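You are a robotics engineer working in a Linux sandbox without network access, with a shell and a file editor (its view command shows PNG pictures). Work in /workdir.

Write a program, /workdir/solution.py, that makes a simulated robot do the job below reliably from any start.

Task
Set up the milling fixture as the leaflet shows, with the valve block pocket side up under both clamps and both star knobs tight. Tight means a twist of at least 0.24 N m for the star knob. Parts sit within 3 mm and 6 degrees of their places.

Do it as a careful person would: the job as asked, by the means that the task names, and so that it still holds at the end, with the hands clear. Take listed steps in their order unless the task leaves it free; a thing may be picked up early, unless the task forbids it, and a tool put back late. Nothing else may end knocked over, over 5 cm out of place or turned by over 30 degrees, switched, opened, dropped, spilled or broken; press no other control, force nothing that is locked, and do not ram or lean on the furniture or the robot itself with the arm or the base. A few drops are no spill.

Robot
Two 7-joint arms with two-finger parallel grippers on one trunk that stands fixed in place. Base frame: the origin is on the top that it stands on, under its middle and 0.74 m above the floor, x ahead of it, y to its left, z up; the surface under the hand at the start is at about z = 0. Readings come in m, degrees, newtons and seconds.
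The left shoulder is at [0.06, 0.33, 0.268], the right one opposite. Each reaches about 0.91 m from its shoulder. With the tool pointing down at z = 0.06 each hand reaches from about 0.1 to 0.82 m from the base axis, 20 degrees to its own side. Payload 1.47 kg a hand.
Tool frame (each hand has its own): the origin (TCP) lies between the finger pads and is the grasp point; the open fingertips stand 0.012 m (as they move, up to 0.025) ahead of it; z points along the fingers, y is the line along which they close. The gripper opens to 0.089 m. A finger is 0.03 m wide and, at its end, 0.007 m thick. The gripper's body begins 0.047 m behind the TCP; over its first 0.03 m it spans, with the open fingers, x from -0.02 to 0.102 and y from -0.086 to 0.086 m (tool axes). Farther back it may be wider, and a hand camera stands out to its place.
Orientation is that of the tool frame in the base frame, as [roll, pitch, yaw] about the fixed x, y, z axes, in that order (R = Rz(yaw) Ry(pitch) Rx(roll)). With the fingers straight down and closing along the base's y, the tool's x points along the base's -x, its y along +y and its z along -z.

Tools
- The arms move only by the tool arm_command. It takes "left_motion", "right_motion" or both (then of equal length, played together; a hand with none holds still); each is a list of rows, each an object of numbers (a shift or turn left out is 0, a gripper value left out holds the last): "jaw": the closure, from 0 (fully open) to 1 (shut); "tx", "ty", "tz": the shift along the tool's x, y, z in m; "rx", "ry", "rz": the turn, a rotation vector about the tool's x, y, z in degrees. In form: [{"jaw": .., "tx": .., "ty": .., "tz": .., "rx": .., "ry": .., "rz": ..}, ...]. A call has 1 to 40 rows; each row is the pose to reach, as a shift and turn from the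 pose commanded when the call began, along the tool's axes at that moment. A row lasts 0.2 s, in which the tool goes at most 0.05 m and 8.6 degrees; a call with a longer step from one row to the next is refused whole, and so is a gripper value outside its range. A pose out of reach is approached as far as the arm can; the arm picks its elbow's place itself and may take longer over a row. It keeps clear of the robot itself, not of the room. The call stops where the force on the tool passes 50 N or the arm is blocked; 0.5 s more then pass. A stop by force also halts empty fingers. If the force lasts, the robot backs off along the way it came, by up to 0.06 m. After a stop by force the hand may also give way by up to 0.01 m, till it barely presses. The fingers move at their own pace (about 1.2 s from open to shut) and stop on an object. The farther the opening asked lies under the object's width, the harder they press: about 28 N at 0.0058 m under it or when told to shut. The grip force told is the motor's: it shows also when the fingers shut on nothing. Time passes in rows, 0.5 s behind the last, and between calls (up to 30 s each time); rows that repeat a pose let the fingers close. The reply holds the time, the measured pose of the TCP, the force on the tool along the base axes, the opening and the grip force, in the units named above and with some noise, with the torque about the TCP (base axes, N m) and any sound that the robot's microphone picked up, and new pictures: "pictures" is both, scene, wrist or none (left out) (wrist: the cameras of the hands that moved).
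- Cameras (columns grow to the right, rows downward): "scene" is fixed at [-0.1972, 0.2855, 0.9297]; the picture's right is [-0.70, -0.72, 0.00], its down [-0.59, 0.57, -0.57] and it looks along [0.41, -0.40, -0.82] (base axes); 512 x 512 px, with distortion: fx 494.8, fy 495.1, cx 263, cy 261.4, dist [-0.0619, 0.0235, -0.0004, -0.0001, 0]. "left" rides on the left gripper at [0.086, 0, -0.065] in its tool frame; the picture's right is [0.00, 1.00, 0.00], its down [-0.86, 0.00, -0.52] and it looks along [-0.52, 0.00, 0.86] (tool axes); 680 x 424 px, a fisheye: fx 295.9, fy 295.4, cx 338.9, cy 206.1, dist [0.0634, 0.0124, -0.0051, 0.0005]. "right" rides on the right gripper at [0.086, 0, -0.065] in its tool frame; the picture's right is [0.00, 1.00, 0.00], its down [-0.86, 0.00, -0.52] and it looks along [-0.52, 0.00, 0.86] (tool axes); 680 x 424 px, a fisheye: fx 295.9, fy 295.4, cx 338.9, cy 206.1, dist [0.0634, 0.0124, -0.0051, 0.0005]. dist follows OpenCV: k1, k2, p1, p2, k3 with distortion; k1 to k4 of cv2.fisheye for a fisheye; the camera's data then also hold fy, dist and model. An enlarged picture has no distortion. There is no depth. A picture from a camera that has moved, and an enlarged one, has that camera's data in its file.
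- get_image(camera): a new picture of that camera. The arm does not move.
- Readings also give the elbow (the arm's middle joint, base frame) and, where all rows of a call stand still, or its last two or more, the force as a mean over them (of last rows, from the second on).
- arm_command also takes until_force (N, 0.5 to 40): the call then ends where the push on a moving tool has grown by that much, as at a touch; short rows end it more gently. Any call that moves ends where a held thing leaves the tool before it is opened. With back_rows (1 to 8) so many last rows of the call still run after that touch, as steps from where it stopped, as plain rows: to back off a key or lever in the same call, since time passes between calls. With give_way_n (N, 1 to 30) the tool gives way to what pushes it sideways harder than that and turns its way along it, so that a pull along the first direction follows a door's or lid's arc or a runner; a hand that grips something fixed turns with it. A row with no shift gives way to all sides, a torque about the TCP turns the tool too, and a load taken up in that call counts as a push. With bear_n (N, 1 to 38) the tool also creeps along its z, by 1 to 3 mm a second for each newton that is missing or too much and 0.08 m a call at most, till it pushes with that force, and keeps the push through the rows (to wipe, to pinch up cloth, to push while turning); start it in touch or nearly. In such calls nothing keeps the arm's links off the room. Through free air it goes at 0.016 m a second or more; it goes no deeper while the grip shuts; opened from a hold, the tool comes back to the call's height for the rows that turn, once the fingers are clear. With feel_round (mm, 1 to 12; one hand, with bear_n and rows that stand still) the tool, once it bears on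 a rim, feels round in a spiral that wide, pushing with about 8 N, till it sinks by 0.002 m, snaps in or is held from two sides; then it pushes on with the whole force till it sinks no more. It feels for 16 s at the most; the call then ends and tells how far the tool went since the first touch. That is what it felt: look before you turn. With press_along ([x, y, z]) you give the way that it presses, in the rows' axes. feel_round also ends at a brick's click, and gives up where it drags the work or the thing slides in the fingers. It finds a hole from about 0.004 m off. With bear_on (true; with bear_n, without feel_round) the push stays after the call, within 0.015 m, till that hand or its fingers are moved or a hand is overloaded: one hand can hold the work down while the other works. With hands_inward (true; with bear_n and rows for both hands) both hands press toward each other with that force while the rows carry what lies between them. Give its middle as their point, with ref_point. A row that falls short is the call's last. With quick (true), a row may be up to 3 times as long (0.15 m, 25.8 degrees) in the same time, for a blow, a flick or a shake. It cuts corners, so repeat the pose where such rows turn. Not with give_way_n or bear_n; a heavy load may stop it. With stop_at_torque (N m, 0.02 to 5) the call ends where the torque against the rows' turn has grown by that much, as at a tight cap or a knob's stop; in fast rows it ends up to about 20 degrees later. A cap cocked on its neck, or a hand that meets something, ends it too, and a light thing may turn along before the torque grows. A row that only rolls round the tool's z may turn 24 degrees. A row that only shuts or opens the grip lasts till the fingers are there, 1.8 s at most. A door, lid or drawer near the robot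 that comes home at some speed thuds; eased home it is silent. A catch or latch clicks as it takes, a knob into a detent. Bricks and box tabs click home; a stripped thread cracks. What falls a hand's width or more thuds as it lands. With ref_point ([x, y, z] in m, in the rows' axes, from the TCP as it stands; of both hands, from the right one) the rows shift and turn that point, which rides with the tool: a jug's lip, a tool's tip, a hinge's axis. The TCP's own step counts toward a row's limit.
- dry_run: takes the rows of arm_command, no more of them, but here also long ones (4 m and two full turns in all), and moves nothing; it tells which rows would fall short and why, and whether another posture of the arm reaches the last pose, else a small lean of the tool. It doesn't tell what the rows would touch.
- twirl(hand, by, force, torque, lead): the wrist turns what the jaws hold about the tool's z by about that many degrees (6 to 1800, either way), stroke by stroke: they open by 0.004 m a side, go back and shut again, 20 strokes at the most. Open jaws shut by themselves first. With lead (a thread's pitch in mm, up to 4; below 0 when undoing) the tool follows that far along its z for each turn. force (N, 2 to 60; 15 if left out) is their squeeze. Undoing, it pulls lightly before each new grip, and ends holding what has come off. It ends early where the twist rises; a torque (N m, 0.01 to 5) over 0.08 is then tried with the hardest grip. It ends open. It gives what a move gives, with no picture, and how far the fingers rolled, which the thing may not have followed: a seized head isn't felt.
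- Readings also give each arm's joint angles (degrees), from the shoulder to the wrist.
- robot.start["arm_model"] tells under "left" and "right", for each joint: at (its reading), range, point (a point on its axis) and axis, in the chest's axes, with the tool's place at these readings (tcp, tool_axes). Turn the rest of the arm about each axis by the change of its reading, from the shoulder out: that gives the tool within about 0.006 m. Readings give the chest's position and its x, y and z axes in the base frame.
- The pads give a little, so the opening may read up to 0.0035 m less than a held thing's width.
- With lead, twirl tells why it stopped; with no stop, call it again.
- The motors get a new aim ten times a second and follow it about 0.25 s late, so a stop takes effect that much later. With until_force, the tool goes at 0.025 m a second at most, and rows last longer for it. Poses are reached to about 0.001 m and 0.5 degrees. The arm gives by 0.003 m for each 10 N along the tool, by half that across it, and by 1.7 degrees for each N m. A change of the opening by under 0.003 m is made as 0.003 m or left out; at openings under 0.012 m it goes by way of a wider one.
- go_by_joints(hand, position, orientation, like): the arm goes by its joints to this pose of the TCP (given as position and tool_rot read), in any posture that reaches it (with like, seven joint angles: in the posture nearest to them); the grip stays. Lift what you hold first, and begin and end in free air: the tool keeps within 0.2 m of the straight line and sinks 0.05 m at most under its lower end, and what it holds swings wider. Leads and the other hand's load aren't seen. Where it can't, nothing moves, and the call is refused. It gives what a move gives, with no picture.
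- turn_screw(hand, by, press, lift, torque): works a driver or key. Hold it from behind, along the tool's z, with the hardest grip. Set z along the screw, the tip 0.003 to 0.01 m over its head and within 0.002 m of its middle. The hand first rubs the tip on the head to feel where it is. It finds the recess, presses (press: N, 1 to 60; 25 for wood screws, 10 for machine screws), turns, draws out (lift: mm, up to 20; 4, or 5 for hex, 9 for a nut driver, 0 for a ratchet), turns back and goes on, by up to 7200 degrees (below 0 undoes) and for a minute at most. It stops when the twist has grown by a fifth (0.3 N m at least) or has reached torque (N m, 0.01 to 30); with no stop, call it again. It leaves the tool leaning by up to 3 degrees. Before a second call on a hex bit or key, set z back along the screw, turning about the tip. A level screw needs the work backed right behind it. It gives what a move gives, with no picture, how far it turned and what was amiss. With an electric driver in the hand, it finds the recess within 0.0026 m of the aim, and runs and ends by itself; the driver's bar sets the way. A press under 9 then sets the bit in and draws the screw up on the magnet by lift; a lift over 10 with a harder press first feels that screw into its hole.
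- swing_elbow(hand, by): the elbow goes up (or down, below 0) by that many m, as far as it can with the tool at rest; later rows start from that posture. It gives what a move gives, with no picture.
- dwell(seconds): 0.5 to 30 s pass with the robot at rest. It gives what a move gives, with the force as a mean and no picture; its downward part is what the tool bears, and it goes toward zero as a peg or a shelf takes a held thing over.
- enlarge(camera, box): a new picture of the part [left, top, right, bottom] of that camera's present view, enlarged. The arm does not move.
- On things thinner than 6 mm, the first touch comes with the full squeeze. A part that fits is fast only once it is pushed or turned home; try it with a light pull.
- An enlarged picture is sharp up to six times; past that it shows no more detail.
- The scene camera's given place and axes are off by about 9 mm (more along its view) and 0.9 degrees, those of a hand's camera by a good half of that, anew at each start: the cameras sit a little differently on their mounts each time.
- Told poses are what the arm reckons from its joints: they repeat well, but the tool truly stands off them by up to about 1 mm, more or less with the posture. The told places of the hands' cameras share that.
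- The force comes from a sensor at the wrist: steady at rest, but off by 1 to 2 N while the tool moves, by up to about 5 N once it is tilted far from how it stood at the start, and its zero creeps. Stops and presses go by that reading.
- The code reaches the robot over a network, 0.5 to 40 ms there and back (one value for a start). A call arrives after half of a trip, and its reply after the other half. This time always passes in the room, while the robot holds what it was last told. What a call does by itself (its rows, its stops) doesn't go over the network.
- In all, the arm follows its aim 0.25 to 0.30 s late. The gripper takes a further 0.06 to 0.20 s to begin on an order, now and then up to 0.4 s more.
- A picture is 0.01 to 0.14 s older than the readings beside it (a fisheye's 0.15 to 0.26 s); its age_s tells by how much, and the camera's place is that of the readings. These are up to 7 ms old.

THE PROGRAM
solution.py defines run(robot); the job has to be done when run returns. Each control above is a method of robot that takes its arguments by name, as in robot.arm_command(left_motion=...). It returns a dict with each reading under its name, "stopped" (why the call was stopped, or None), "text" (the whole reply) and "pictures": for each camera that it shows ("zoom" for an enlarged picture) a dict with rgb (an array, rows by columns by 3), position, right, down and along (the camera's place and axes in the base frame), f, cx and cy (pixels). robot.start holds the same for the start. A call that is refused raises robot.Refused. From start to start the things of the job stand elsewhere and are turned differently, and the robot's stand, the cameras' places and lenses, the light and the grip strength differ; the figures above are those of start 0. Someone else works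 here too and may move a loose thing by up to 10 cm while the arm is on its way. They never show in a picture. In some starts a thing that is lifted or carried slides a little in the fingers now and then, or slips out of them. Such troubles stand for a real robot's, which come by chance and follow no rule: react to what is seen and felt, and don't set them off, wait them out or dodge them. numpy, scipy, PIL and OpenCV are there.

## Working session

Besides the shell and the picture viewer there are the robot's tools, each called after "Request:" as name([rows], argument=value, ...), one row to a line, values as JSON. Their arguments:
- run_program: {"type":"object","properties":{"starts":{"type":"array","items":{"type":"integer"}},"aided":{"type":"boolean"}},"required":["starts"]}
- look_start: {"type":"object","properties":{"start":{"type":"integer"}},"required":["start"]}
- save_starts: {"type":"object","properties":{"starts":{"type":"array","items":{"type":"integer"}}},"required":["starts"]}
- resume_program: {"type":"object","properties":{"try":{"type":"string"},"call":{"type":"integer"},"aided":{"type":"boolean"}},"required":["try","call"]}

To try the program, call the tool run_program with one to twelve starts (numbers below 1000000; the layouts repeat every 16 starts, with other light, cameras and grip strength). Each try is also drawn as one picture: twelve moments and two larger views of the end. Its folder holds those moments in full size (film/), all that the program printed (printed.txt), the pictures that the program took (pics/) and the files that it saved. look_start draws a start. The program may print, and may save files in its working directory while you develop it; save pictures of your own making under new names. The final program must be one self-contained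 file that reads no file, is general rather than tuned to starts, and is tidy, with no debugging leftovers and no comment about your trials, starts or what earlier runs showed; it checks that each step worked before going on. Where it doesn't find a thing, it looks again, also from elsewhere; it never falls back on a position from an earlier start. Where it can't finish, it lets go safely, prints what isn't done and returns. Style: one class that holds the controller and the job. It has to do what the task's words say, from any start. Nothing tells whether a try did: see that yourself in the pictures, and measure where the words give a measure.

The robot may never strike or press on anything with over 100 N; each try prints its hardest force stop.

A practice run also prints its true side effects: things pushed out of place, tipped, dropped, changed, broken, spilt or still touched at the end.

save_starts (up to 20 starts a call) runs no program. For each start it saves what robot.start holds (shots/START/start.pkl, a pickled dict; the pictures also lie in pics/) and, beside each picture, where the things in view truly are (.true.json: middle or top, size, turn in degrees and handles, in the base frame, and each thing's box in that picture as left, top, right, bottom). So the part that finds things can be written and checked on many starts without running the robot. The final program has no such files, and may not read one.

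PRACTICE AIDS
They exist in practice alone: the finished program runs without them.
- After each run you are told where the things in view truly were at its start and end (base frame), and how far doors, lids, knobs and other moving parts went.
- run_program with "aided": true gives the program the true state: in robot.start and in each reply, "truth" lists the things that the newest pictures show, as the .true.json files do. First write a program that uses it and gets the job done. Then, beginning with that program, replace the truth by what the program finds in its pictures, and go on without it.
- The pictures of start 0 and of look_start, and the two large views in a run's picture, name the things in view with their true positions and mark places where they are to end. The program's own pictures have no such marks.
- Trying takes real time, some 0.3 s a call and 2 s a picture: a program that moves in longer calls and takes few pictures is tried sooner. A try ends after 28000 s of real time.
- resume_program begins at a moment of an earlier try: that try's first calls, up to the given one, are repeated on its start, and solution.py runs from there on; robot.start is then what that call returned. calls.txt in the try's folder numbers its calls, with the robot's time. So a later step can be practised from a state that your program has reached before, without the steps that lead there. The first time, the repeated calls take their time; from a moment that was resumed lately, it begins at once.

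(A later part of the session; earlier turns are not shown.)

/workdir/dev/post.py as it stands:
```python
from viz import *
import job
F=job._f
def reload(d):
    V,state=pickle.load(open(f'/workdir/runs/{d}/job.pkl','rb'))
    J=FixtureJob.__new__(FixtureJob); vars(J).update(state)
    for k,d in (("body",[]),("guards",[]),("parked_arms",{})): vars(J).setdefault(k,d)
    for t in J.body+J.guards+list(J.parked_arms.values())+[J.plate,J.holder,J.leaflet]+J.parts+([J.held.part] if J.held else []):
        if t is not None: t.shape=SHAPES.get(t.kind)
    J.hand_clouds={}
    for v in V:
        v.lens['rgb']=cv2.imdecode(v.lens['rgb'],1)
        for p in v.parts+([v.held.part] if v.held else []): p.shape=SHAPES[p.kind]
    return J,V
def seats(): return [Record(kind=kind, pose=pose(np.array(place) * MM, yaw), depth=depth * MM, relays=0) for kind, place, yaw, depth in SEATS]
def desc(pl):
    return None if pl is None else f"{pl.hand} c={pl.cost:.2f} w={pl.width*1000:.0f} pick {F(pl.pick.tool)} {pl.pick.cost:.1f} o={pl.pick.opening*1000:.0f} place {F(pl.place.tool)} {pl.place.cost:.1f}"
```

```bash
cd /workdir && cat src/50_plan.py
```

```text
    # ------------------------------------------------------------------------------- grasp planning

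    @staticmethod
    def alike(kind, frame):
        """The poses in which a part looks the same, turned about its axis; a round one that lies gets its y level."""
        axis = frame[:3, 2]
        if kind in PERIODS or abs(axis[2]) > 0.95:
            return [frame @ pose(yaw=yaw) for yaw in range(0, 360, PERIODS.get(kind, 10))]
        level = pose(frame[:3, 3], heading(axis), np.degrees(np.arccos(axis[2])))
        return [level, level @ pose(yaw=180)]

    def styles(self, part, grip, lean, source, target, floors, thorough):
        """Ways for the pads to sit on a part at one lean: in-hand poses with their costs.

        `floors` are the heights that the fingers have to stay above at the source and at the target.
        A thorough list has many ways, else there is only the cheapest for each height and side.
        """
        tip = fingertip(grip.width)
        centre = apply(inverse(grip.frame), part.shape.middle)
        turn = tool_pose((0, 0, 0), 0, lean)
        side, depth = (values.ravel() * MM for values in np.meshgrid(np.arange(-40, 41, 2.0), np.arange(-20, 36, 0.7)))

        def on_pad(points):
            points = (points - grip.touch.mean(0)) @ turn[:3, :3]
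            u, w = points[:, 0] + side[:, None], depth[:, None] - points[:, 2]
            return u, w, np.minimum(PAD_HALF_WIDTH - np.abs(u), np.minimum(w, PAD_LENGTH - w))

        outline = apply(inverse(grip.frame), part.shape.points[::3])
        blocked = (on_pad(outline[np.abs(outline[:, 1]) > grip.width / 2 + 0.6 * MM])[2] > -1.5 * MM).any(1)
        u, w, inside = on_pad(grip.touch)
        weights = ((inside / MM - 0.5) / 2.5).clip(0, 1)
        total = weights.sum(1) + 1e-9
        mean_u, mean_w = (weights * u).sum(1) / total, (weights * w).sum(1) / total
        length = np.sqrt(12 * (weights * ((u - mean_u[:, None]) ** 2 + (w - mean_w[:, None]) ** 2)).sum(1) / total)
        places = grip.touch.mean(0) - np.c_[side, 0 * side, tip - depth] @ turn[:3, :3].T
        arms = places + np.c_[mean_u, 0 * side, tip - mean_w] @ turn[:3, :3].T - centre
        costs = (grip.cost + 6 * MM / (length + 1e-6) + 3 / np.sqrt(total) + 0.4 * (mean_u / PAD_HALF_WIDTH) ** 2
                 + 0.1 * np.abs(side) / PAD_HALF_WIDTH)
        lows = []
        corners = box_points(np.array([(-PAD_HALF_WIDTH, PAD_HALF_WIDTH), np.array([-1, 1]) * (grip.width / 2 + 0.01),
                                       (tip - PAD_LENGTH, tip)]) / MM)
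        for frame, floor in zip((source, target), floors):
            frame = frame @ grip.frame
            lows.append(apply(frame, places[:, None] + corners @ turn[:3, :3].T)[..., 2].min(1) - floor)
            costs += 0.2 * (norm((arms @ frame[:3, :3].T)[:, :2]) / 0.012) ** 2 + 0.8 * (lows[-1] < FINGER_HEIGHTS[1])
        costs[(total < 1.8) | blocked | (np.minimum(*lows) < FINGER_HEIGHTS[0])] = np.inf
        chosen = set(5 * np.flatnonzero(costs[::5] < 6)) if thorough else set()
        for lane in (side == 0, (side < -5 * MM) & (side > -13 * MM), (side > 5 * MM) & (side < 13 * MM), side < -13 * MM, side > 13 * MM):
            for first in FINGER_HEIGHTS:
                for second in FINGER_HEIGHTS:
                    allowed = np.where(lane & (lows[0] >= first) & (lows[1] >= second), costs, np.inf)
                    chosen |= {allowed.argmin()} if allowed.min() < 6 else set()
        return [Record(in_hand=inverse(grip.frame @ shifted(turn, places[k])), cost=costs[k], side=side[k],
                       contact=np.array([mean_u[k], 0, tip - mean_w[k]])) for k in chosen]

    def support(self, place):
        """The height of the bench, the plate or the holder under a place."""
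        return max([0.0] + [top * MM for thing, top in ((self.plate, PLATE_TOP), (self.holder, HOLDER_TOP))
                            if distance(thing.shape.solids[:1], apply(inverse(thing.pose), np.r_[place[:2], 0.01])) < 0])

    def floor(self, part, frame):
        """The height that fingers have to stay above to reach a part at a pose."""
        return max(apply(frame, part.shape.hull)[:, 2].min(), self.support(apply(frame, part.shape.middle)))

    def awkwardness(self, hand, tools):
        """What it costs an arm to take tool poses: its posture, room for its wrist, and failures near them."""
        angles, costs = self.postures(hand, np.r_[tools, [shifted(backed(tool, 0.03), UP * 0.02) for tool in tools]])
        costs = costs.reshape(2, -1).max(0)
        joints = self.chain(hand, angles[:len(tools)])[1]
        links = np.concatenate([np.linspace(joints[:, a], joints[:, b], 5, axis=1) for a, b in ((3, 4), (4, 6))], 1)
        costs[self.room(hand, links, [self.guards[1 + HANDS.index(hand)]]) < 0.055] = np.inf
        for side, tool in self.failures:
            if side == hand:
                turned = np.degrees(np.arccos(((np.einsum("nij,ij->n", tools[:, :3, :3], tool[:3, :3]) - 1) / 2).clip(-1, 1)))
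                costs += 3 * np.exp(-(turned / 35) ** 2) * (norm(tools[:, :3, 3] - tool[:3, 3]) < 0.03)
        return costs

    def best_pose(self, hand, part, tools, costs, width, lift, limit):
        """The cheapest of some tool poses at which the hand has room, also lifted and drawn back; or None."""
        order = [k for k in np.argsort(costs) if costs[k] < limit]
        width += 6 * MM + 5 * MM * (part.kind == "knob")
        best = None
        for batch in (order[:5], order[5:]):
            if not batch or (best and best.cost < costs[batch[0]] + 0.1):
                continue
            near = tools[batch]
            fingers, body = (cloud @ near[:, :3, :3].transpose(0, 2, 1) + near[:, None, :3, 3] for cloud in self.hand_points(width))
            fine = self.room(hand, fingers + UP * 0.5 * MM, [part]) > 0
            if not fine.any():
                continue
            batch, near, fingers, body = np.array(batch)[fine], near[fine], fingers[fine], body[fine]
            back = -near[:, None, :3, 2]
            beside = self.room(hand, np.concatenate([fingers + UP * 4 * MM, fingers + UP * lift, fingers + 0.04 * back], 1), [part], table=False)
            around = self.room(hand, np.concatenate([body, body + UP * lift, body + 0.06 * back], 1), [part])
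            totals = costs[batch] + 1.2 * np.exp(-beside / (2 * MM)) + 1.5 * np.exp(-around / (10 * MM))
            totals[(beside < 0) | (around < 4 * MM)] = np.inf
            k = totals.argmin()
            if totals[k] < limit and (best is None or totals[k] < best.cost):
                best = Record(tool=near[k], cost=totals[k], index=batch[k],
                              opening=min(FULL_GAP, width + np.clip(2 * beside[k] - 3 * MM, 0, 6 * MM)))
        return best

    def plan(self, part, goal, limit, thorough=False):
        """The best way to take a part from where it rests to a goal, or None."""
        flips = [np.eye(4)] + [twist([0, 0, 2 * part.shape.middle[2], np.pi, 0, 0])] * (part.kind in REVERSIBLE)
        sources = np.array([frame for flip in flips for frame in self.alike(part.kind, part.pose @ flip)])
        floors = self.floor(part, part.pose), self.floor(part, goal.frames[0])
        lift = PULL_OUT if part.stowed else 0.012
        options = []
        for grip in GRIPS[part.kind][:1 if goal.upright else None]:
            for lean in (0,) if goal.upright else np.arange(-180, 180, 2.5 if thorough else 5):
                ends = []
                for frames, extra, way in ((sources, np.zeros(len(sources)), lift), (goal.frames, goal.costs, goal.lift)):
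                    tools = frames @ grip.frame @ tool_pose(grip.touch.mean(0), 0, lean)
                    leans = np.degrees(np.arctan2(tools[:, 2, 0], -tools[:, 2, 2]))
                    rolls = np.abs(tools[:, 2, 1])
                    kept = (rolls < min(0.72, rolls.min() + 0.2)) & (leans > -41) & (leans < 71)
                    ends.append(Record(frames=frames[kept], tools=tools[kept], leans=leans[kept], lift=way, costs={},
                                       extra=(extra + 4 * rolls ** 2)[kept]))
                if not all(len(end.frames) for end in ends):
                    continue
                least = [np.abs(end.leans).argmin() for end in ends]
                slant = [end.leans[k] for end, k in zip(ends, least)]
                if abs(slant[0] - slant[1]) < 20 and lean % 10 and not thorough:
                    continue
                base = sum(0.45 * (value / 35) ** 2 + 0.005 * abs(value) for value in slant)
                for style in self.styles(part, grip, lean, *(end.frames[k] for end, k in zip(ends, least)), floors, thorough):
                    if not (goal.upright and style.side):
                        options.append((base + style.cost, grip, style, ends))
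        best = None
        for cost, grip, style, ends in sorted(options, key=lambda option: option[0]):
            if cost > limit:
                break
            if distance(part.shape.solids, apply(inverse(style.in_hand), self.hand_points(grip.width)[1])).min() < 2 * MM:
                continue
            for hand in HANDS:
                total, found = cost + 0.25 * (hand in self.parked), []
                for end in ends:
                    if hand not in end.costs:
                        end.costs[hand] = self.awkwardness(hand, end.tools) + end.extra
                if total + sum(end.costs[hand].min() for end in ends) > limit:
                    continue
                for end in ends:
                    choice = self.best_pose(hand, part, end.frames @ inverse(style.in_hand), end.costs[hand], grip.width,
                                            end.lift, limit - total)
                    if choice is None:
                        break
                    found.append(choice)
                    total += choice.cost
                else:
                    limit = total - 0.05
                    best = Record(hand=hand, cost=total, in_hand=style.in_hand, contact=style.contact, width=grip.width,
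                                  tool=found[0].tool, opening=found[0].opening, lift=lift, goal=goal)
                    best.place = found[1]  #dbg
        return best

    def plan_place(self, goal):
        """The best tool pose for setting the held part on one of a goal's poses, with that pose; or None."""
        held = self.held
        tools = goal.frames @ inverse(held.in_hand)
        kept = np.flatnonzero(tools[:, 2, 2] < -0.15)
        if len(kept) == 0:
            return None
        costs = self.awkwardness(held.hand, tools[kept]) + goal.costs[kept] + 1.5 * (1 + tools[kept, 2, 2])
        choice = self.best_pose(held.hand, held.part, tools[kept], costs, held.gap, goal.lift, 12.0)
        if choice:
            choice.target = goal.frames[kept[choice.index]]
        return choice

    def seat_goal(self, seat):
        """The poses in which a part fills a seat."""
        frame, knob = self.plate.pose @ seat.pose, seat.kind == "knob"
        frames = [frame @ pose(yaw=yaw) for yaw in range(0, 360, 10)] if knob else self.alike(seat.kind, frame)
        return Record(frames=np.array(frames), costs=np.zeros(len(frames)), lift=seat.depth + HOVER, upright=knob, seat=seat)

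    def bench_goal(self, part, seat, rest, shunned=(0, 0, 0)):
        """Poses with a rest's tilt and spin on free spots of the bench, handy for a seat and away from a shunned place."""
        tilt, spin = rest
        spots = np.array([(x, self.plate.pose[1, 3] + y, 0.0) for x in np.arange(0.2, 0.53, 0.02) for y in np.arange(-0.5, 0.51, 0.02)])
        footprint = np.concatenate([ring(part.shape.reach * share, 0.012)[::3] for share in (0.2, 0.6, 1)])
        free = self.room("left", spots[:, None] + footprint, [part], table=False)
        place = (self.plate.pose @ seat.pose)[:3, 3]
        costs = 2 * np.exp(-free / 0.015) + 1.5 * norm(spots - middle(part)) + 0.7 * norm(spots - place)
        costs += 9 * ((free < 0.012) | (norm(spots - shunned) < 0.16))
        reach = []
        for hand in HANDS:
            tools = [tool_pose(spot + UP * 0.03, heading(spot - self.bases[hand]), -10) for spot in [place, *spots]]
            ease = self.postures(hand, tools)[1].clip(0, 5)
            reach.append(ease[0] + ease[1:] + 6 * np.abs(norm(spots - self.bases[hand]) - 0.43).clip(0.08))
        costs += np.min(reach, 0)
        chosen = []
        for k in np.argsort(costs):
            if len(chosen) < 8 and all(norm(spots[k] - spots[other]) > 0.09 for other in chosen):
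                chosen.append(k)
        targets = [(resting(part.kind, spots[k], yaw, tilt, spin + half), 0.6 * (costs[k] - costs[chosen[0]]))
                   for k in chosen for yaw in range(0, 360, 20) for half in ((0, 180) if tilt % 180 else (0,))]
        frames, costs = map(np.array, zip(*targets))
        if tilt >= 90:
            costs += self.righting_costs(part, frames)
        return Record(frames=frames, costs=costs, lift=0.025, upright=False, seat=None, topples=tilt % 90 > 0)

    def righting_costs(self, part, frames):
        """How hard it would be to turn a part on toward upright from each of some poses."""
        places = frames[:, :3, :3] @ part.shape.middle + frames[:, :3, 3]
        costs = []
        for turn, lean in ((0, -38), (180, 52)):
            tools = np.array([backed(tool_pose(place + UP * 0.01, heading(frame[:3, 2] - 0.01 * frame[:3, 0]) + turn, lean), 0.02)
                              for place, frame in zip(places, frames)])
            for hand in HANDS:
                room = self.clearance(hand, tools, 0.03, [part], table=False)[1]
                costs.append(self.awkwardness(hand, tools) + 2 * np.exp(-room.clip(-0.02) / 0.01))
        return np.min(costs, 0).clip(0, 6)

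    @staticmethod
    def rests_ahead(part):
        """The tilts and spins at which to put a part down next: nearer to upright first, and last about as it is.

        From a tilt that is no multiple of 90 degrees, it topples the rest of the way.
        """
        tilt = np.degrees(np.arccos(part.pose[2, 2].clip(-1, 1)))
        if part.kind in REVERSIBLE:
            tilt = min(tilt, 180 - tilt)
        if tilt < 30:
            return [(0, 0)]
        if tilt > 135:
            return [(122 if part.kind == "button" else 90, 0), (180, 0)]
        if part.kind in ("clamp", "block") and abs(part.pose[2, 1]) > abs(part.pose[2, 0]):
            return [(0, 0), (50, 90) if part.kind == "clamp" else (90, 0), (90, 90)]
        return [(0, 0), (45 if part.kind == "washer" else 90, 0)]

    def plan_nudge(self, part):
        """A stroke of the shut fingers that pushes a part to where it has more room; or None."""
        centre, skin = middle(part), apply(part.pose, part.shape.skin)
        floor, top, lengths = self.floor(part, part.pose), skin[:, 2].max(), np.arange(1, 16) * 0.01
        fingers, strokes = self.hand_points(0.0)[0], []
        for turn in range(0, 360, 15):
            course = pose(yaw=heading(part.pose[:3, 2] + 0.01 * part.pose[:3, 0]) + turn)
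            way, across = course[:3, 0], course[:3, 1]
            rooms = self.room("left", skin + UP * 2 * MM + lengths[:, None, None] * way, [part], table=False)
            gains = np.minimum(rooms, 0.035) - 0.1 * lengths - (np.minimum.accumulate(rooms) < -2 * MM)
            if gains.max() < 0.01:
                continue
            for yaw, lean, side, share in np.array(np.meshgrid(range(0, 360, 90), (0, -30, 30), (0, -4, 4), (0.15, 0.35, 0.6))).reshape(4, -1).T:
                tool = tool_pose(centre + side * MM * across, heading(way) + yaw, lean)
                points = apply(tool, fingers)
                rise = floor + share * min(top - floor, 0.025) - points[:, 2].min()
                ahead = (points[points[:, 2] + rise < top] @ way).max() - (skin @ way).min()
                cost = 1.5 * share + abs(lean) / 40 + abs(side) / 8 + 0.4 * (yaw % 180 == 0) - 60 * gains.max()
                strokes.append((shifted(tool, UP * rise - way * (ahead + 4 * MM)), way * (lengths[gains.argmax()] + 4 * MM), cost))
        if not strokes:
            return None
        tools, ways, costs = map(np.array, zip(*strokes))
        costs = np.array([self.awkwardness(hand, tools) + costs for hand in HANDS])
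        for side, k in zip(*np.unravel_index(np.argsort(costs, axis=None)[:np.isfinite(costs).sum()], costs.shape)):
            path = [shifted(tools[k], UP * 0.04)] + [shifted(tools[k], ways[k] * share) for share in np.linspace(0, 1, 6)]
            beside, around = self.clearance(HANDS[side], path, 0.0, [part])
            if beside.min() > 1 * MM and around.min() > 5 * MM:
                return Record(hand=HANDS[side], tool=tools[k], way=ways[k], goal=None)
        return None

    def plan_next(self, part, seat):
        """The next move of a part: into its seat if a good grasp allows, else to the bench."""
        best = self.plan(part, self.seat_goal(seat), 12.0)
        if best and best.cost < 6 or part.stowed and part.kind == "knob":
            return best
        total, rests = best.cost if best else np.inf, self.rests_ahead(part)
        for rest in rests:
            goal = self.bench_goal(part, seat, rest)
            ahead = 2.5 + rest[0] / 13 + rest[1] / 30 + 3 * seat.relays * (rest == rests[-1])
            relay = self.plan(part, goal, min(12.0, total - ahead))
            if relay:
                best, total = relay, relay.cost + ahead
        return best or self.plan(part, goal, 16.0, thorough=True)
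```

```bash
cd /workdir && cat src/60_handle.py; cat dev/t26.py dev/drop.py dev/seed.py dev/t18.py
```

```text
    # ------------------------------------------------------------------------------------- handling

    def check_hold(self, hand):
        """Raises Slipped, with the place, if the fingers have lost the part that they held."""
        held = self.held
        if held and held.hand == hand:
            if self.state["stopped"]:
                self.state = self.robot.dwell(seconds=0.5)
            if self.gap(hand) < held.gap - 4 * MM:
                self.held = None
                self.forget(held.part)
                place = apply(self.tool(hand) @ held.in_hand, held.part.shape.middle)
                self.set_gap(hand, self.gap(hand) + 6 * MM)
                self.rise(hand, 0.04)
                raise Slipped(place)

    def feel_to(self, hand, tool, force, stride):
        """Goes to a pose unless something pushes back first; tells how far from the pose the tool ended."""
        stopped = self.follow(hand, [tool], stride, until_force=force)  #dbg
        log('    feel_to', (self.tool(hand)[:3, 3] - tool[:3, 3]) * 1000, stopped and stopped[:60], self.state[hand + "_wrist_force"])  #dbg
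        return norm(self.tool(hand)[:3, 3] - tool[:3, 3])  #dbg
        self.follow(hand, [tool], stride, until_force=force)
        return norm(self.tool(hand)[:3, 3] - tool[:3, 3])

    def rise(self, hand, height):
        return self.move(hand, shifted(self.tool(hand), UP * height), 0.008)

    def stand_off(self, hand, tool, part, opening):
        """The pose, back along the fingers from a grasp, at which they are clear of the part and its neighbours."""
        tools = [backed(tool, way) for way in np.arange(0.025, 0.09, 0.005)]
        ahead = apply(inverse(tool) @ part.pose, part.shape.hull)[:, 2].min()
        clear = (self.clearance(hand, tools, opening)[0] > 0.012) & (np.arange(0.025, 0.09, 0.005) + ahead > fingertip(opening) + 0.012)
        return tools[clear.argmax() if clear.any() else 6]

    def close_up(self, hand, part, frame, margin, more=()):
        """An enlarged picture of a part at a pose, with a margin round it."""
        points = apply(frame, part.shape.hull)[:, None] + margin * np.r_[np.eye(3), -np.eye(3)]
        return self.photograph(hand, np.concatenate([points.reshape(-1, 3), *more]))

    def lift_off(self, height):
        """Lifts the gripped part with a limited pull; false, with the part given up, if it is stuck.

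        A knob on its stud that withstands a light pull has caught the thread, and stays gripped where it is.
        """
        held, tool = self.held, self.tool(self.held.hand)
        on_stud = held.part.kind == "knob" and held.part.stowed
        held.part.stowed = held.part.leaning = False
        if self.feel_to(held.hand, shifted(tool, UP * height), 8 if on_stud else 25, (1.5 if on_stud else 4) * MM) > 5 * MM:
            self.move(held.hand, tool, 4 * MM)
            held.threaded = on_stud
            self.held = held if on_stud else None
        return self.held is not None

    def pick(self, part, plan):
        """Takes a part as planned, after a last look from just before it; true if it is held."""
        hand = plan.hand
        self.set_gap(hand, plan.opening)
        above = self.stand_off(hand, plan.tool, part, plan.opening)
        if not self.travel(hand, above):
            self.failures.append((hand, plan.tool))
            return False
        view = self.close_up(hand, part, part.pose, 0.01)
        others = [self.plate, self.holder] + self.parts
        frame = self.pinpoint([view], part, part.pose, others, 7 * MM)
        match = self.match(view, part, frame, others)
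        log('  hover', frame, (apply(frame, part.shape.middle) - middle(part)) * 1000, match)  #dbg
        snap('hover', self, view, part, frame)  #dbg
        again = any(norm(tool[:3, 3] - plan.tool[:3, 3]) < 0.04 for _, tool in self.failures)
        if match.score < (0.45 if again else 0.6):
            self.phantoms += [(part.kind, middle(part))] * again
            self.failures.append((hand, plan.tool))
            self.forget(part)
            return False
        tool, above = (frame @ inverse(part.pose) @ one for one in (plan.tool, above))
        part.pose = frame
        self.move(hand, backed(above, -6 * MM), exact=True)
        if self.feel_to(hand, tool, 5, 5 * MM) < 2.5 * MM:
            self.move(hand, tool, exact=True)
            self.set_gap(hand, 0)
            log('  grip', self.gap(hand), plan.width, self.state[hand + "_grip_force"], self.state[hand + "_wrist_force"])  #dbg
            if abs(self.gap(hand) - plan.width) < 2.5 * MM:
                miss = (inverse(self.tool(hand)) @ tool)[:3, 3] * (1, 0, 1)
                self.held = Record(hand=hand, part=part, gap=self.gap(hand), in_hand=shifted(plan.in_hand, miss),
                                   contact=plan.contact, threaded=False)
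                if self.lift_off(plan.lift):
                    return True
            self.set_gap(hand, plan.opening)
            self.phantoms += [(part.kind, middle(part))] * again
            self.forget(part)
        self.move(hand, above, 0.01)
        self.failures.append((hand, plan.tool))
        return False

    def nudge(self, part, plan):
        """Pushes a part along the bench as planned; it then has to be found anew."""
        hand = plan.hand
        self.set_gap(hand, 0)
        if self.travel(hand, shifted(plan.tool, UP * 0.04)):
            self.move(hand, shifted(plan.tool, UP * 0.035), exact=True)
            if self.feel_to(hand, plan.tool, 5, 3 * MM) < 2.5 * MM:
                self.feel_to(hand, shifted(plan.tool, plan.way), 8, 3 * MM)
                self.move(hand, shifted(self.tool(hand), -unit(plan.way) * 4 * MM), 3 * MM)
                part.pose = shifted(part.pose, self.tool(hand)[:3, 3] - plan.tool[:3, 3])
            self.rise(hand, 0.04)
            self.forget(part)
        self.failures.append((hand, plan.tool))

    def measure_hold(self, views):
        """Finds how the held part truly sits between the pads; false if it takes another picture to tell.

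        Of two pictures with different backgrounds, poses far from the expected one are tried too.
        """
        held, pivot, others = self.held, pose(self.held.contact), [self.plate] + self.parts

        def moved(in_hand, values):
            return pivot @ twist(values) @ inverse(pivot) @ in_hand

        def surprise(in_hand):
            change = untwist(inverse(pivot) @ in_hand @ inverse(held.in_hand) @ pivot)
            return 0.012 * norm(change[:3]) / MM + 0.004 * np.degrees(norm(change[3:]))

        def fitted(rough, shift, turn):
            spread = np.r_[np.array([shift, 0.6, shift]) * MM, np.radians([0.4, turn, 0.4])]
            in_hand = moved(rough, self.settle(views, held.part, lambda values: [view.tool @ moved(rough, values) for view in views],
                                               spread, others))
            scores = [self.match(view, held.part, view.tool @ in_hand, others).score for view in views]
            return np.mean(scores) - surprise(in_hand), in_hand

        fits = [fitted(held.in_hand, 0.9, 1.5)]
        for view in views if len(views) > 1 else ():
            for way, span, turns in ((self.camera(view)[:3, 1], 3 * MM, range(-4, 5, 2)), (UP, 0.012, range(-60, 61, 4))):
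                frames = [view.tool @ moved(held.in_hand, (0, 0, 0, 0, turn, 0)) for turn in np.radians(turns)]
                found = self.sweep(view, held.part, frames, (way, view.tool[:3, 1] * 2 * MM / span), span, others, span / 15)
                found = [(score, inverse(view.tool) @ frame) for score, frame in found]
                found.sort(key=lambda entry: surprise(entry[1]) - entry[0])
                fits += [fitted(rough, 1.5, 3) for _, rough in found[:3]]
        score, in_hand = max(fits, key=lambda fit: fit[0])
        log('  in hand' + ' again' * (len(views) > 1), untwist(inverse(pivot) @ in_hand @ inverse(held.in_hand) @ pivot) * np.r_[[1000] * 3, [57.3] * 3], score, fits[0][0])  #dbg
        snap('hold', self, views[-1], held.part, views[-1].tool @ in_hand)  #dbg
        if score < (0.62 if len(views) == 1 else 0.33):
            return False
        held.in_hand = in_hand
        return True

    def present(self, goal):
        """Brings the held part over the best pose of a goal and measures it there; gives the choice, or None."""
        held = self.held
        for _ in range(5):
            choice = self.plan_place(goal)
            log('  place', choice)  #dbg
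            if choice is None:
                break
            if not self.travel(held.hand, shifted(choice.tool, UP * goal.lift)):
                self.failures.append((held.hand, choice.tool))
                continue
            mouth = choice.target @ pose(held.part.shape.middle)
            mouth = np.r_[mouth[:2, 3], apply(choice.target, held.part.shape.hull)[:, 2].min() + goal.lift - HOVER]
            choice.view = self.close_up(held.hand, held.part, self.tool(held.hand) @ held.in_hand, 0.008, [mouth + ring(0.014, 0)])
            before = held.in_hand
            if not self.measure_hold([choice.view]):
                self.rise(held.hand, 0.025)
                self.measure_hold([choice.view, self.close_up(held.hand, held.part, self.tool(held.hand) @ before, 0.012)])
            change = untwist(held.in_hand @ inverse(before))
            if norm(change[:3]) < 4 * MM and norm(change[3:]) < np.radians(5):
                return choice
        return None

    def release(self, opening, frame):
        """Lets go of the held part, which then rests at the given pose, and draws the hand clear of it."""
        held, self.held = self.held, None
        held.part.pose = frame
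        self.set_gap(held.hand, opening)
        self.move(held.hand, self.stand_off(held.hand, self.tool(held.hand), held.part, opening), 0.008)

    def put_down(self, goal):
        """Sets the held part on the bench, or topples it there; false if no pose of the goal can be reached."""
        hand, part = self.held.hand, self.held.part
        for last in (False, False, True):
            choice = self.present(goal)
            if choice is None:
                return False
            tool = choice.target @ inverse(self.held.in_hand)
            self.move(hand, shifted(tool, UP * (goal.lift - 3 * MM)), 0.008, exact=True)
            self.feel_to(hand, shifted(tool, -UP * 4 * MM), 3, 1.5 * MM)
            if last or self.tool(hand)[2, 3] - tool[2, 3] < 4 * MM:
                break
            self.rise(hand, goal.lift)
            goal.costs = goal.costs + 9 * (norm(goal.frames[:, :3, 3] - choice.target[:3, 3]) < 0.06)
        self.release(choice.opening, choice.target)
        if goal.topples:
            self.forget(part)
        return True

    def in_seat(self, view, part, target, depth):
        """A part's pose in line with its seat as a view shows it, and how well that matches."""
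        others = [self.plate] + self.parts
        frames = [shifted(target, UP * rise) @ pose(yaw=yaw) for rise in np.arange(-1 * MM, depth + 3 * MM, 0.7 * MM)
                  for yaw in (range(0, 60, 4) if part.kind == "knob" else (0,))]
        frames.sort(key=lambda frame: -self.match(view, part, frame, others).score)
        frames = [self.refine([view], part, frame, (0.6, 0.6, 1.5, 0.5, 0.5, 3), others) for frame in frames[:len(frames) // 40 + 3]]
        match, frame = max(((self.match(view, part, frame, others), frame) for frame in frames), key=lambda fit: fit[0].score)
        log('  seating', (apply(frame, part.shape.middle) - apply(target, part.shape.middle)) * 1000, match)  #dbg
        snap('seat', self, view, part, frame)  #dbg
        return Record(frame=frame, rise=frame[2, 3] - target[2, 3], score=match.score * min(1, match.share / 0.3))

    def seating(self, hand, part, target, depth):
        """How a part sits in its seat, from a new picture taken where the hand is."""
        view = self.close_up(hand, part, target, 0.008, [apply(target, part.shape.hull) + UP * depth])
        return self.in_seat(view, part, target, depth)

    def check_seat(self, seat):
        """Looks from two sides whether a stray part has got into a seat, wholly or part of the way; gives it or None."""
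        part = self.thing(seat.kind, self.plate.pose @ seat.pose)
        points = np.concatenate([apply(part.pose, part.shape.hull) + shift for shift in (-0.008, 0.008, UP * seat.depth)])
        found, yaws = [], []
        for _ in range(2):
            view = self.look_from(self.unlike(self.viewpoints(middle(part), 0.2, 35), yaws), points)
            if view:
                yaws.append(yaw_and_lean(view.tool)[0])
                found.append(self.in_seat(view, part, self.plates[view.hand] @ seat.pose, seat.depth))
        rises = [fit.rise for fit in found]
        if not found or np.mean([fit.score for fit in found]) < 0.6 or np.ptp(rises) > 2.5 * MM:
            return None
        part.pose, part.stowed = found[-1].frame, True
        part.seated = np.mean(rises) < SEAT_TOLERANCE and part.kind != "knob"
        self.parts.append(part)
        return part

    def twirl(self, hand, way):
        """Turns the knob between the jaws some turns in (1) or out (-1); true if the twist rose to the full torque."""
        self.state = self.robot.twirl(hand=hand, by=1800 * way, force=20, torque=KNOB_TORQUE * (1 if way > 0 else 2),
                                      lead=KNOB_PITCH * way)
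        log('    twirl', self.state["clock"], self.tool(hand), self.gap(hand), self.state["text"].split("chest axes")[-1][50:].replace("\n", "|"))  #dbg
        return "rose to the torque" in (self.state["stopped"] or "")

    def screw_down(self, hand, part, target, seat):
        """Runs a knob that sits on its stud down till it is tight; false if it came off, or jammed and was undone."""
        held, self.held = self.held, None
        part.pose = target
        for _ in range(8):
            tight = self.twirl(hand, 1)
            fit = self.seating(hand, part, target, seat.depth)
            if fit.score < 0.5:
                break
            part.pose = fit.frame
            if tight and fit.rise < 1.5 * MM:
                return True
            yaw = heading(fit.frame[:3, 0])
            yaw += 60 * round(wrap(yaw_and_lean(self.tool(hand))[0] - yaw) / 60)
            self.move(hand, tool_pose(fit.frame[:3, 3] + UP * held.in_hand[2, 3], yaw), 4 * MM, exact=True)
            if tight:
                self.twirl(hand, -1)
                if abs(self.gap(hand) - held.gap) < 3 * MM:
                    self.held = held
                    return False
        self.forget(part)
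        return False

    def press_in(self, hand, part, target, seat):
        """Lets go of a part once it is seen or felt to be home; true if it then still sits there."""
        short = (self.tool(hand) @ self.held.in_hand @ pose(part.shape.middle))[2, 3] - apply(target, part.shape.middle)[2]
        fit = self.seating(hand, part, target, seat.depth)
        if (fit.rise if fit.score > 0.6 else max(short, -short - 4 * MM)) > SEAT_TOLERANCE:
            return False
        self.release(self.held.opening, target)
        fit = self.seating(hand, part, target, seat.depth)
        if fit.score > 0.5 and fit.rise < SEAT_TOLERANCE:
            return True
        self.forget(part)
        return False

    def lower(self, goal):
        """Brings the held part down into its seat, feeling for it if need be; gives the seat's pose, or None."""
        hand, choice = self.held.hand, self.present(goal)
        if choice is None:
            return None
        plate = self.refine([choice.view], self.plate, self.plates[hand], (1.2, 1.2, 0, 0, 0, 0), self.parts)
        log('  plate', (plate[:3, 3] - self.plates[hand][:3, 3]) * 1000, self.match(choice.view, self.plate, plate, self.parts))  #dbg
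        target = plate @ inverse(self.plate.pose) @ choice.target
        tool = target @ inverse(self.held.in_hand)
        self.held.opening = choice.opening
        self.move(hand, shifted(tool, UP * (goal.seat.depth + 4 * MM)), 0.01, exact=True)
        self.feel_to(hand, shifted(tool, -UP * 5 * MM), 10, 1.5 * MM)
        if self.tool(hand)[2, 3] - tool[2, 3] > 1.5 * MM:
            self.command(hand, [{}] * 3, bear_n=12, feel_round=4, press_along=(-self.tool(hand)[2, :3]).tolist())
            log('    feel', (self.tool(hand)[:3, 3] - tool[:3, 3]) * 1000, self.state["text"].split("chest axes")[-1][50:].replace("\n", "|"))  #dbg
            self.check_hold(hand)
        return target

    def insert(self, goal):
        """Sets the held part into its seat and lets go; true if it is then seen to sit there."""
        held, seat = self.held, goal.seat
        for _ in range(3):
            target = self.plates[held.hand] @ seat.pose if held.threaded else self.lower(goal)
            if target is None:
                break
            held.part.seated = (self.screw_down if seat.kind == "knob" else self.press_in)(held.hand, held.part, target, seat)
            tool, held.threaded = target @ inverse(held.in_hand), False
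            way_up = max(0.01, tool[2, 3] + goal.lift - self.tool(held.hand)[2, 3])
            if self.held and not self.lift_off(way_up):
                self.set_gap(held.hand, held.opening)
                self.forget(held.part)
            if self.held is None:
                self.rise(held.hand, way_up)
                break
            self.failures.append((held.hand, tool))
        return held.part.seated

from post import *
keep=pickle.load(open('/workdir/tmp/tilted.pkl','rb')); ims=[]
for n,(run,p,V,state) in enumerate(keep):
    if not V or (len(sys.argv)>1 and str(n) not in sys.argv[1:]): continue
    J=FixtureJob.__new__(FixtureJob); vars(J).update(state); J.held=None; J.phantoms=[]
    kind=('block','clamp','clamp','block','block')[n]
    for v in V[1:3]:
        J.parts=[q for q in v.parts if norm(middle(q)-p)>0.02 or q.seated]
        for q in J.parts: q.leaning=False
        blobs=[b for b in J.blobs(v)]
        print(run,kind,[(round(b.area),(b.place*1000).round(),b.whole) for b in blobs])
        blob=min(blobs,key=lambda b:norm(b.place-p)); t=time.time()
        part=J.identify_leaning(v,blob,[J.plate,J.holder]+J.parts,V[0],kind)
        print('  ->',p*1000,part and ((middle(part)*1000).round(1),np.degrees(np.arccos(part.pose[2,2])).round(),round(part.match.score,2),round(part.merit,2)),round(time.time()-t),len(list(J.leanings(v,kind,blob.pixel))))
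        ims.append(overlay(J,v,[part] if part else [],crop=(p,0.08),size=300))
show(ims,5)


def tamper(J):
    rng = np.random.default_rng(int(abs(J.state['left_position'][0] * 1e4 + J.state['right_position'][1] * 1e4)) + SEED)
    st = Record(held=None, u=None, done=set(), goal=None)
    command, by_joints, pick, search = J.command, J.by_joints, J.pick, J.search
    def pick2(part, plan):
        st.u = None
        ok = pick(part, plan)
        key = (part.kind, sum(p.seated for p in J.parts))
        if ok and key not in st.done and plan.goal.seat:
            st.done.add(key)
            if rng.random() < ODDS.get(part.kind, 0.4):
                st.u, st.a, st.b = rng.uniform(0.1, 0.97), plan.tool[:2, 3], plan.place.tool[:2, 3]
        return ok
    def past(p): return norm(p[:2] - st.a) / (norm(p[:2] - st.a) + norm(p[:2] - st.b) + 1e-9) > st.u
    def command2(hand, rows, **o):
        if st.u is not None and J.held and 'tx' in rows[0]:
            t = J.tool(hand)
            k = next((k for k, r in enumerate(rows) if past(apply(t, (r['tx'], r['ty'], r['tz'])))), None)
            if k is not None:
                st.u = None; jaw = 1 - (J.held.gap + 0.008) / FULL_GAP
                rows = [dict(r, jaw=jaw) if i >= k else r for i, r in enumerate(rows[:k + 3])]
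                command(hand, rows, **o); command(hand, [{}] * 2); log('  DROP', J.held.part.kind, J.tool(hand))
                J.set_gap(hand, 0); return None
        return command(hand, rows, **o)
    def by_joints2(hand, tool, angles):
        r = by_joints(hand, tool, angles)
        if st.u is not None and J.held and past(J.tool(hand)[:3, 3]):
            st.u = None; log('  DROP', J.held.part.kind, J.tool(hand))
            J.set_gap(hand, J.held.gap + 0.008); command(hand, [{}] * 2); J.set_gap(hand, 0); J.check_hold(hand)
        return r
    def search2(*a, **k):
        kinds = J.missing()
        if len(kinds) < 4:
            for t in J.robot.get_image(camera='scene').get('truth', []):
                if any(kind.split()[-1] in t['name'] and kind.split()[0] in t['name'] for kind in kinds): log('   TRUTH', t['name'], np.array(t['centre']) * 1000, 'tilt', t.get('tilt'), 'yaw', t.get('yaw'))
        search(*a, **k); log('   SEARCHED', J.state['clock'], J.missing())
    J.command, J.by_joints, J.pick, J.search = command2, by_joints2, pick2, search2
SEED = 1
ODDS = {'block': 1.0, 'ball': 0.8, 'thin pin': 0.7, 'thick pin': 0.6, 'button': 0.3}
from post import *
import sys
J,V=reload(sys.argv[1]); J.failures=[]; J.phantoms=[]
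rng=np.random.default_rng(int(sys.argv[2]))
S=seats()
J.parts=[]
for kind in RESTS:
    seat=next(s for s in S if s.kind==kind)
    for tilt in RESTS[kind][1:]:
        while 1:
            spot=np.array([rng.uniform(.15,.5),rng.uniform(-.6,.6),0])
            if J.room('left',spot[None,None]+UP*.012,[],table=False)[0]>SHAPES[kind].reach+0.01: break
        part=J.thing(kind,resting(kind,spot,rng.uniform(0,360),tilt)); J.parts=[part]
        out=[]; seat.relays=0
        for k in range(5):
            t=time.time(); pl=J.plan_next(part,seat)
            if pl is None: out.append('NONE'); break
            out.append(f"{pl.hand[0]} c{pl.cost:.1f} w{pl.width*1000:.0f} l{yaw_and_lean(pl.tool)[1]:.0f}>{yaw_and_lean(pl.place.tool)[1]:.0f} {time.time()-t:.0f}s")
            if pl.goal.seat: out.append('SEAT'); break
            seat.relays+=1; part.pose=pl.place.tool@pl.in_hand
            out.append(f"t{np.degrees(np.arccos(part.pose[2,2].clip(-1,1))):.0f}")
            if pl.goal.topples: part.pose=resting(kind,middle(part)*(1,1,0),heading(part.pose[:3,2]),90)
        print(kind,tilt,spot.round(2),' | '.join(out))
        J.parts=[]
```

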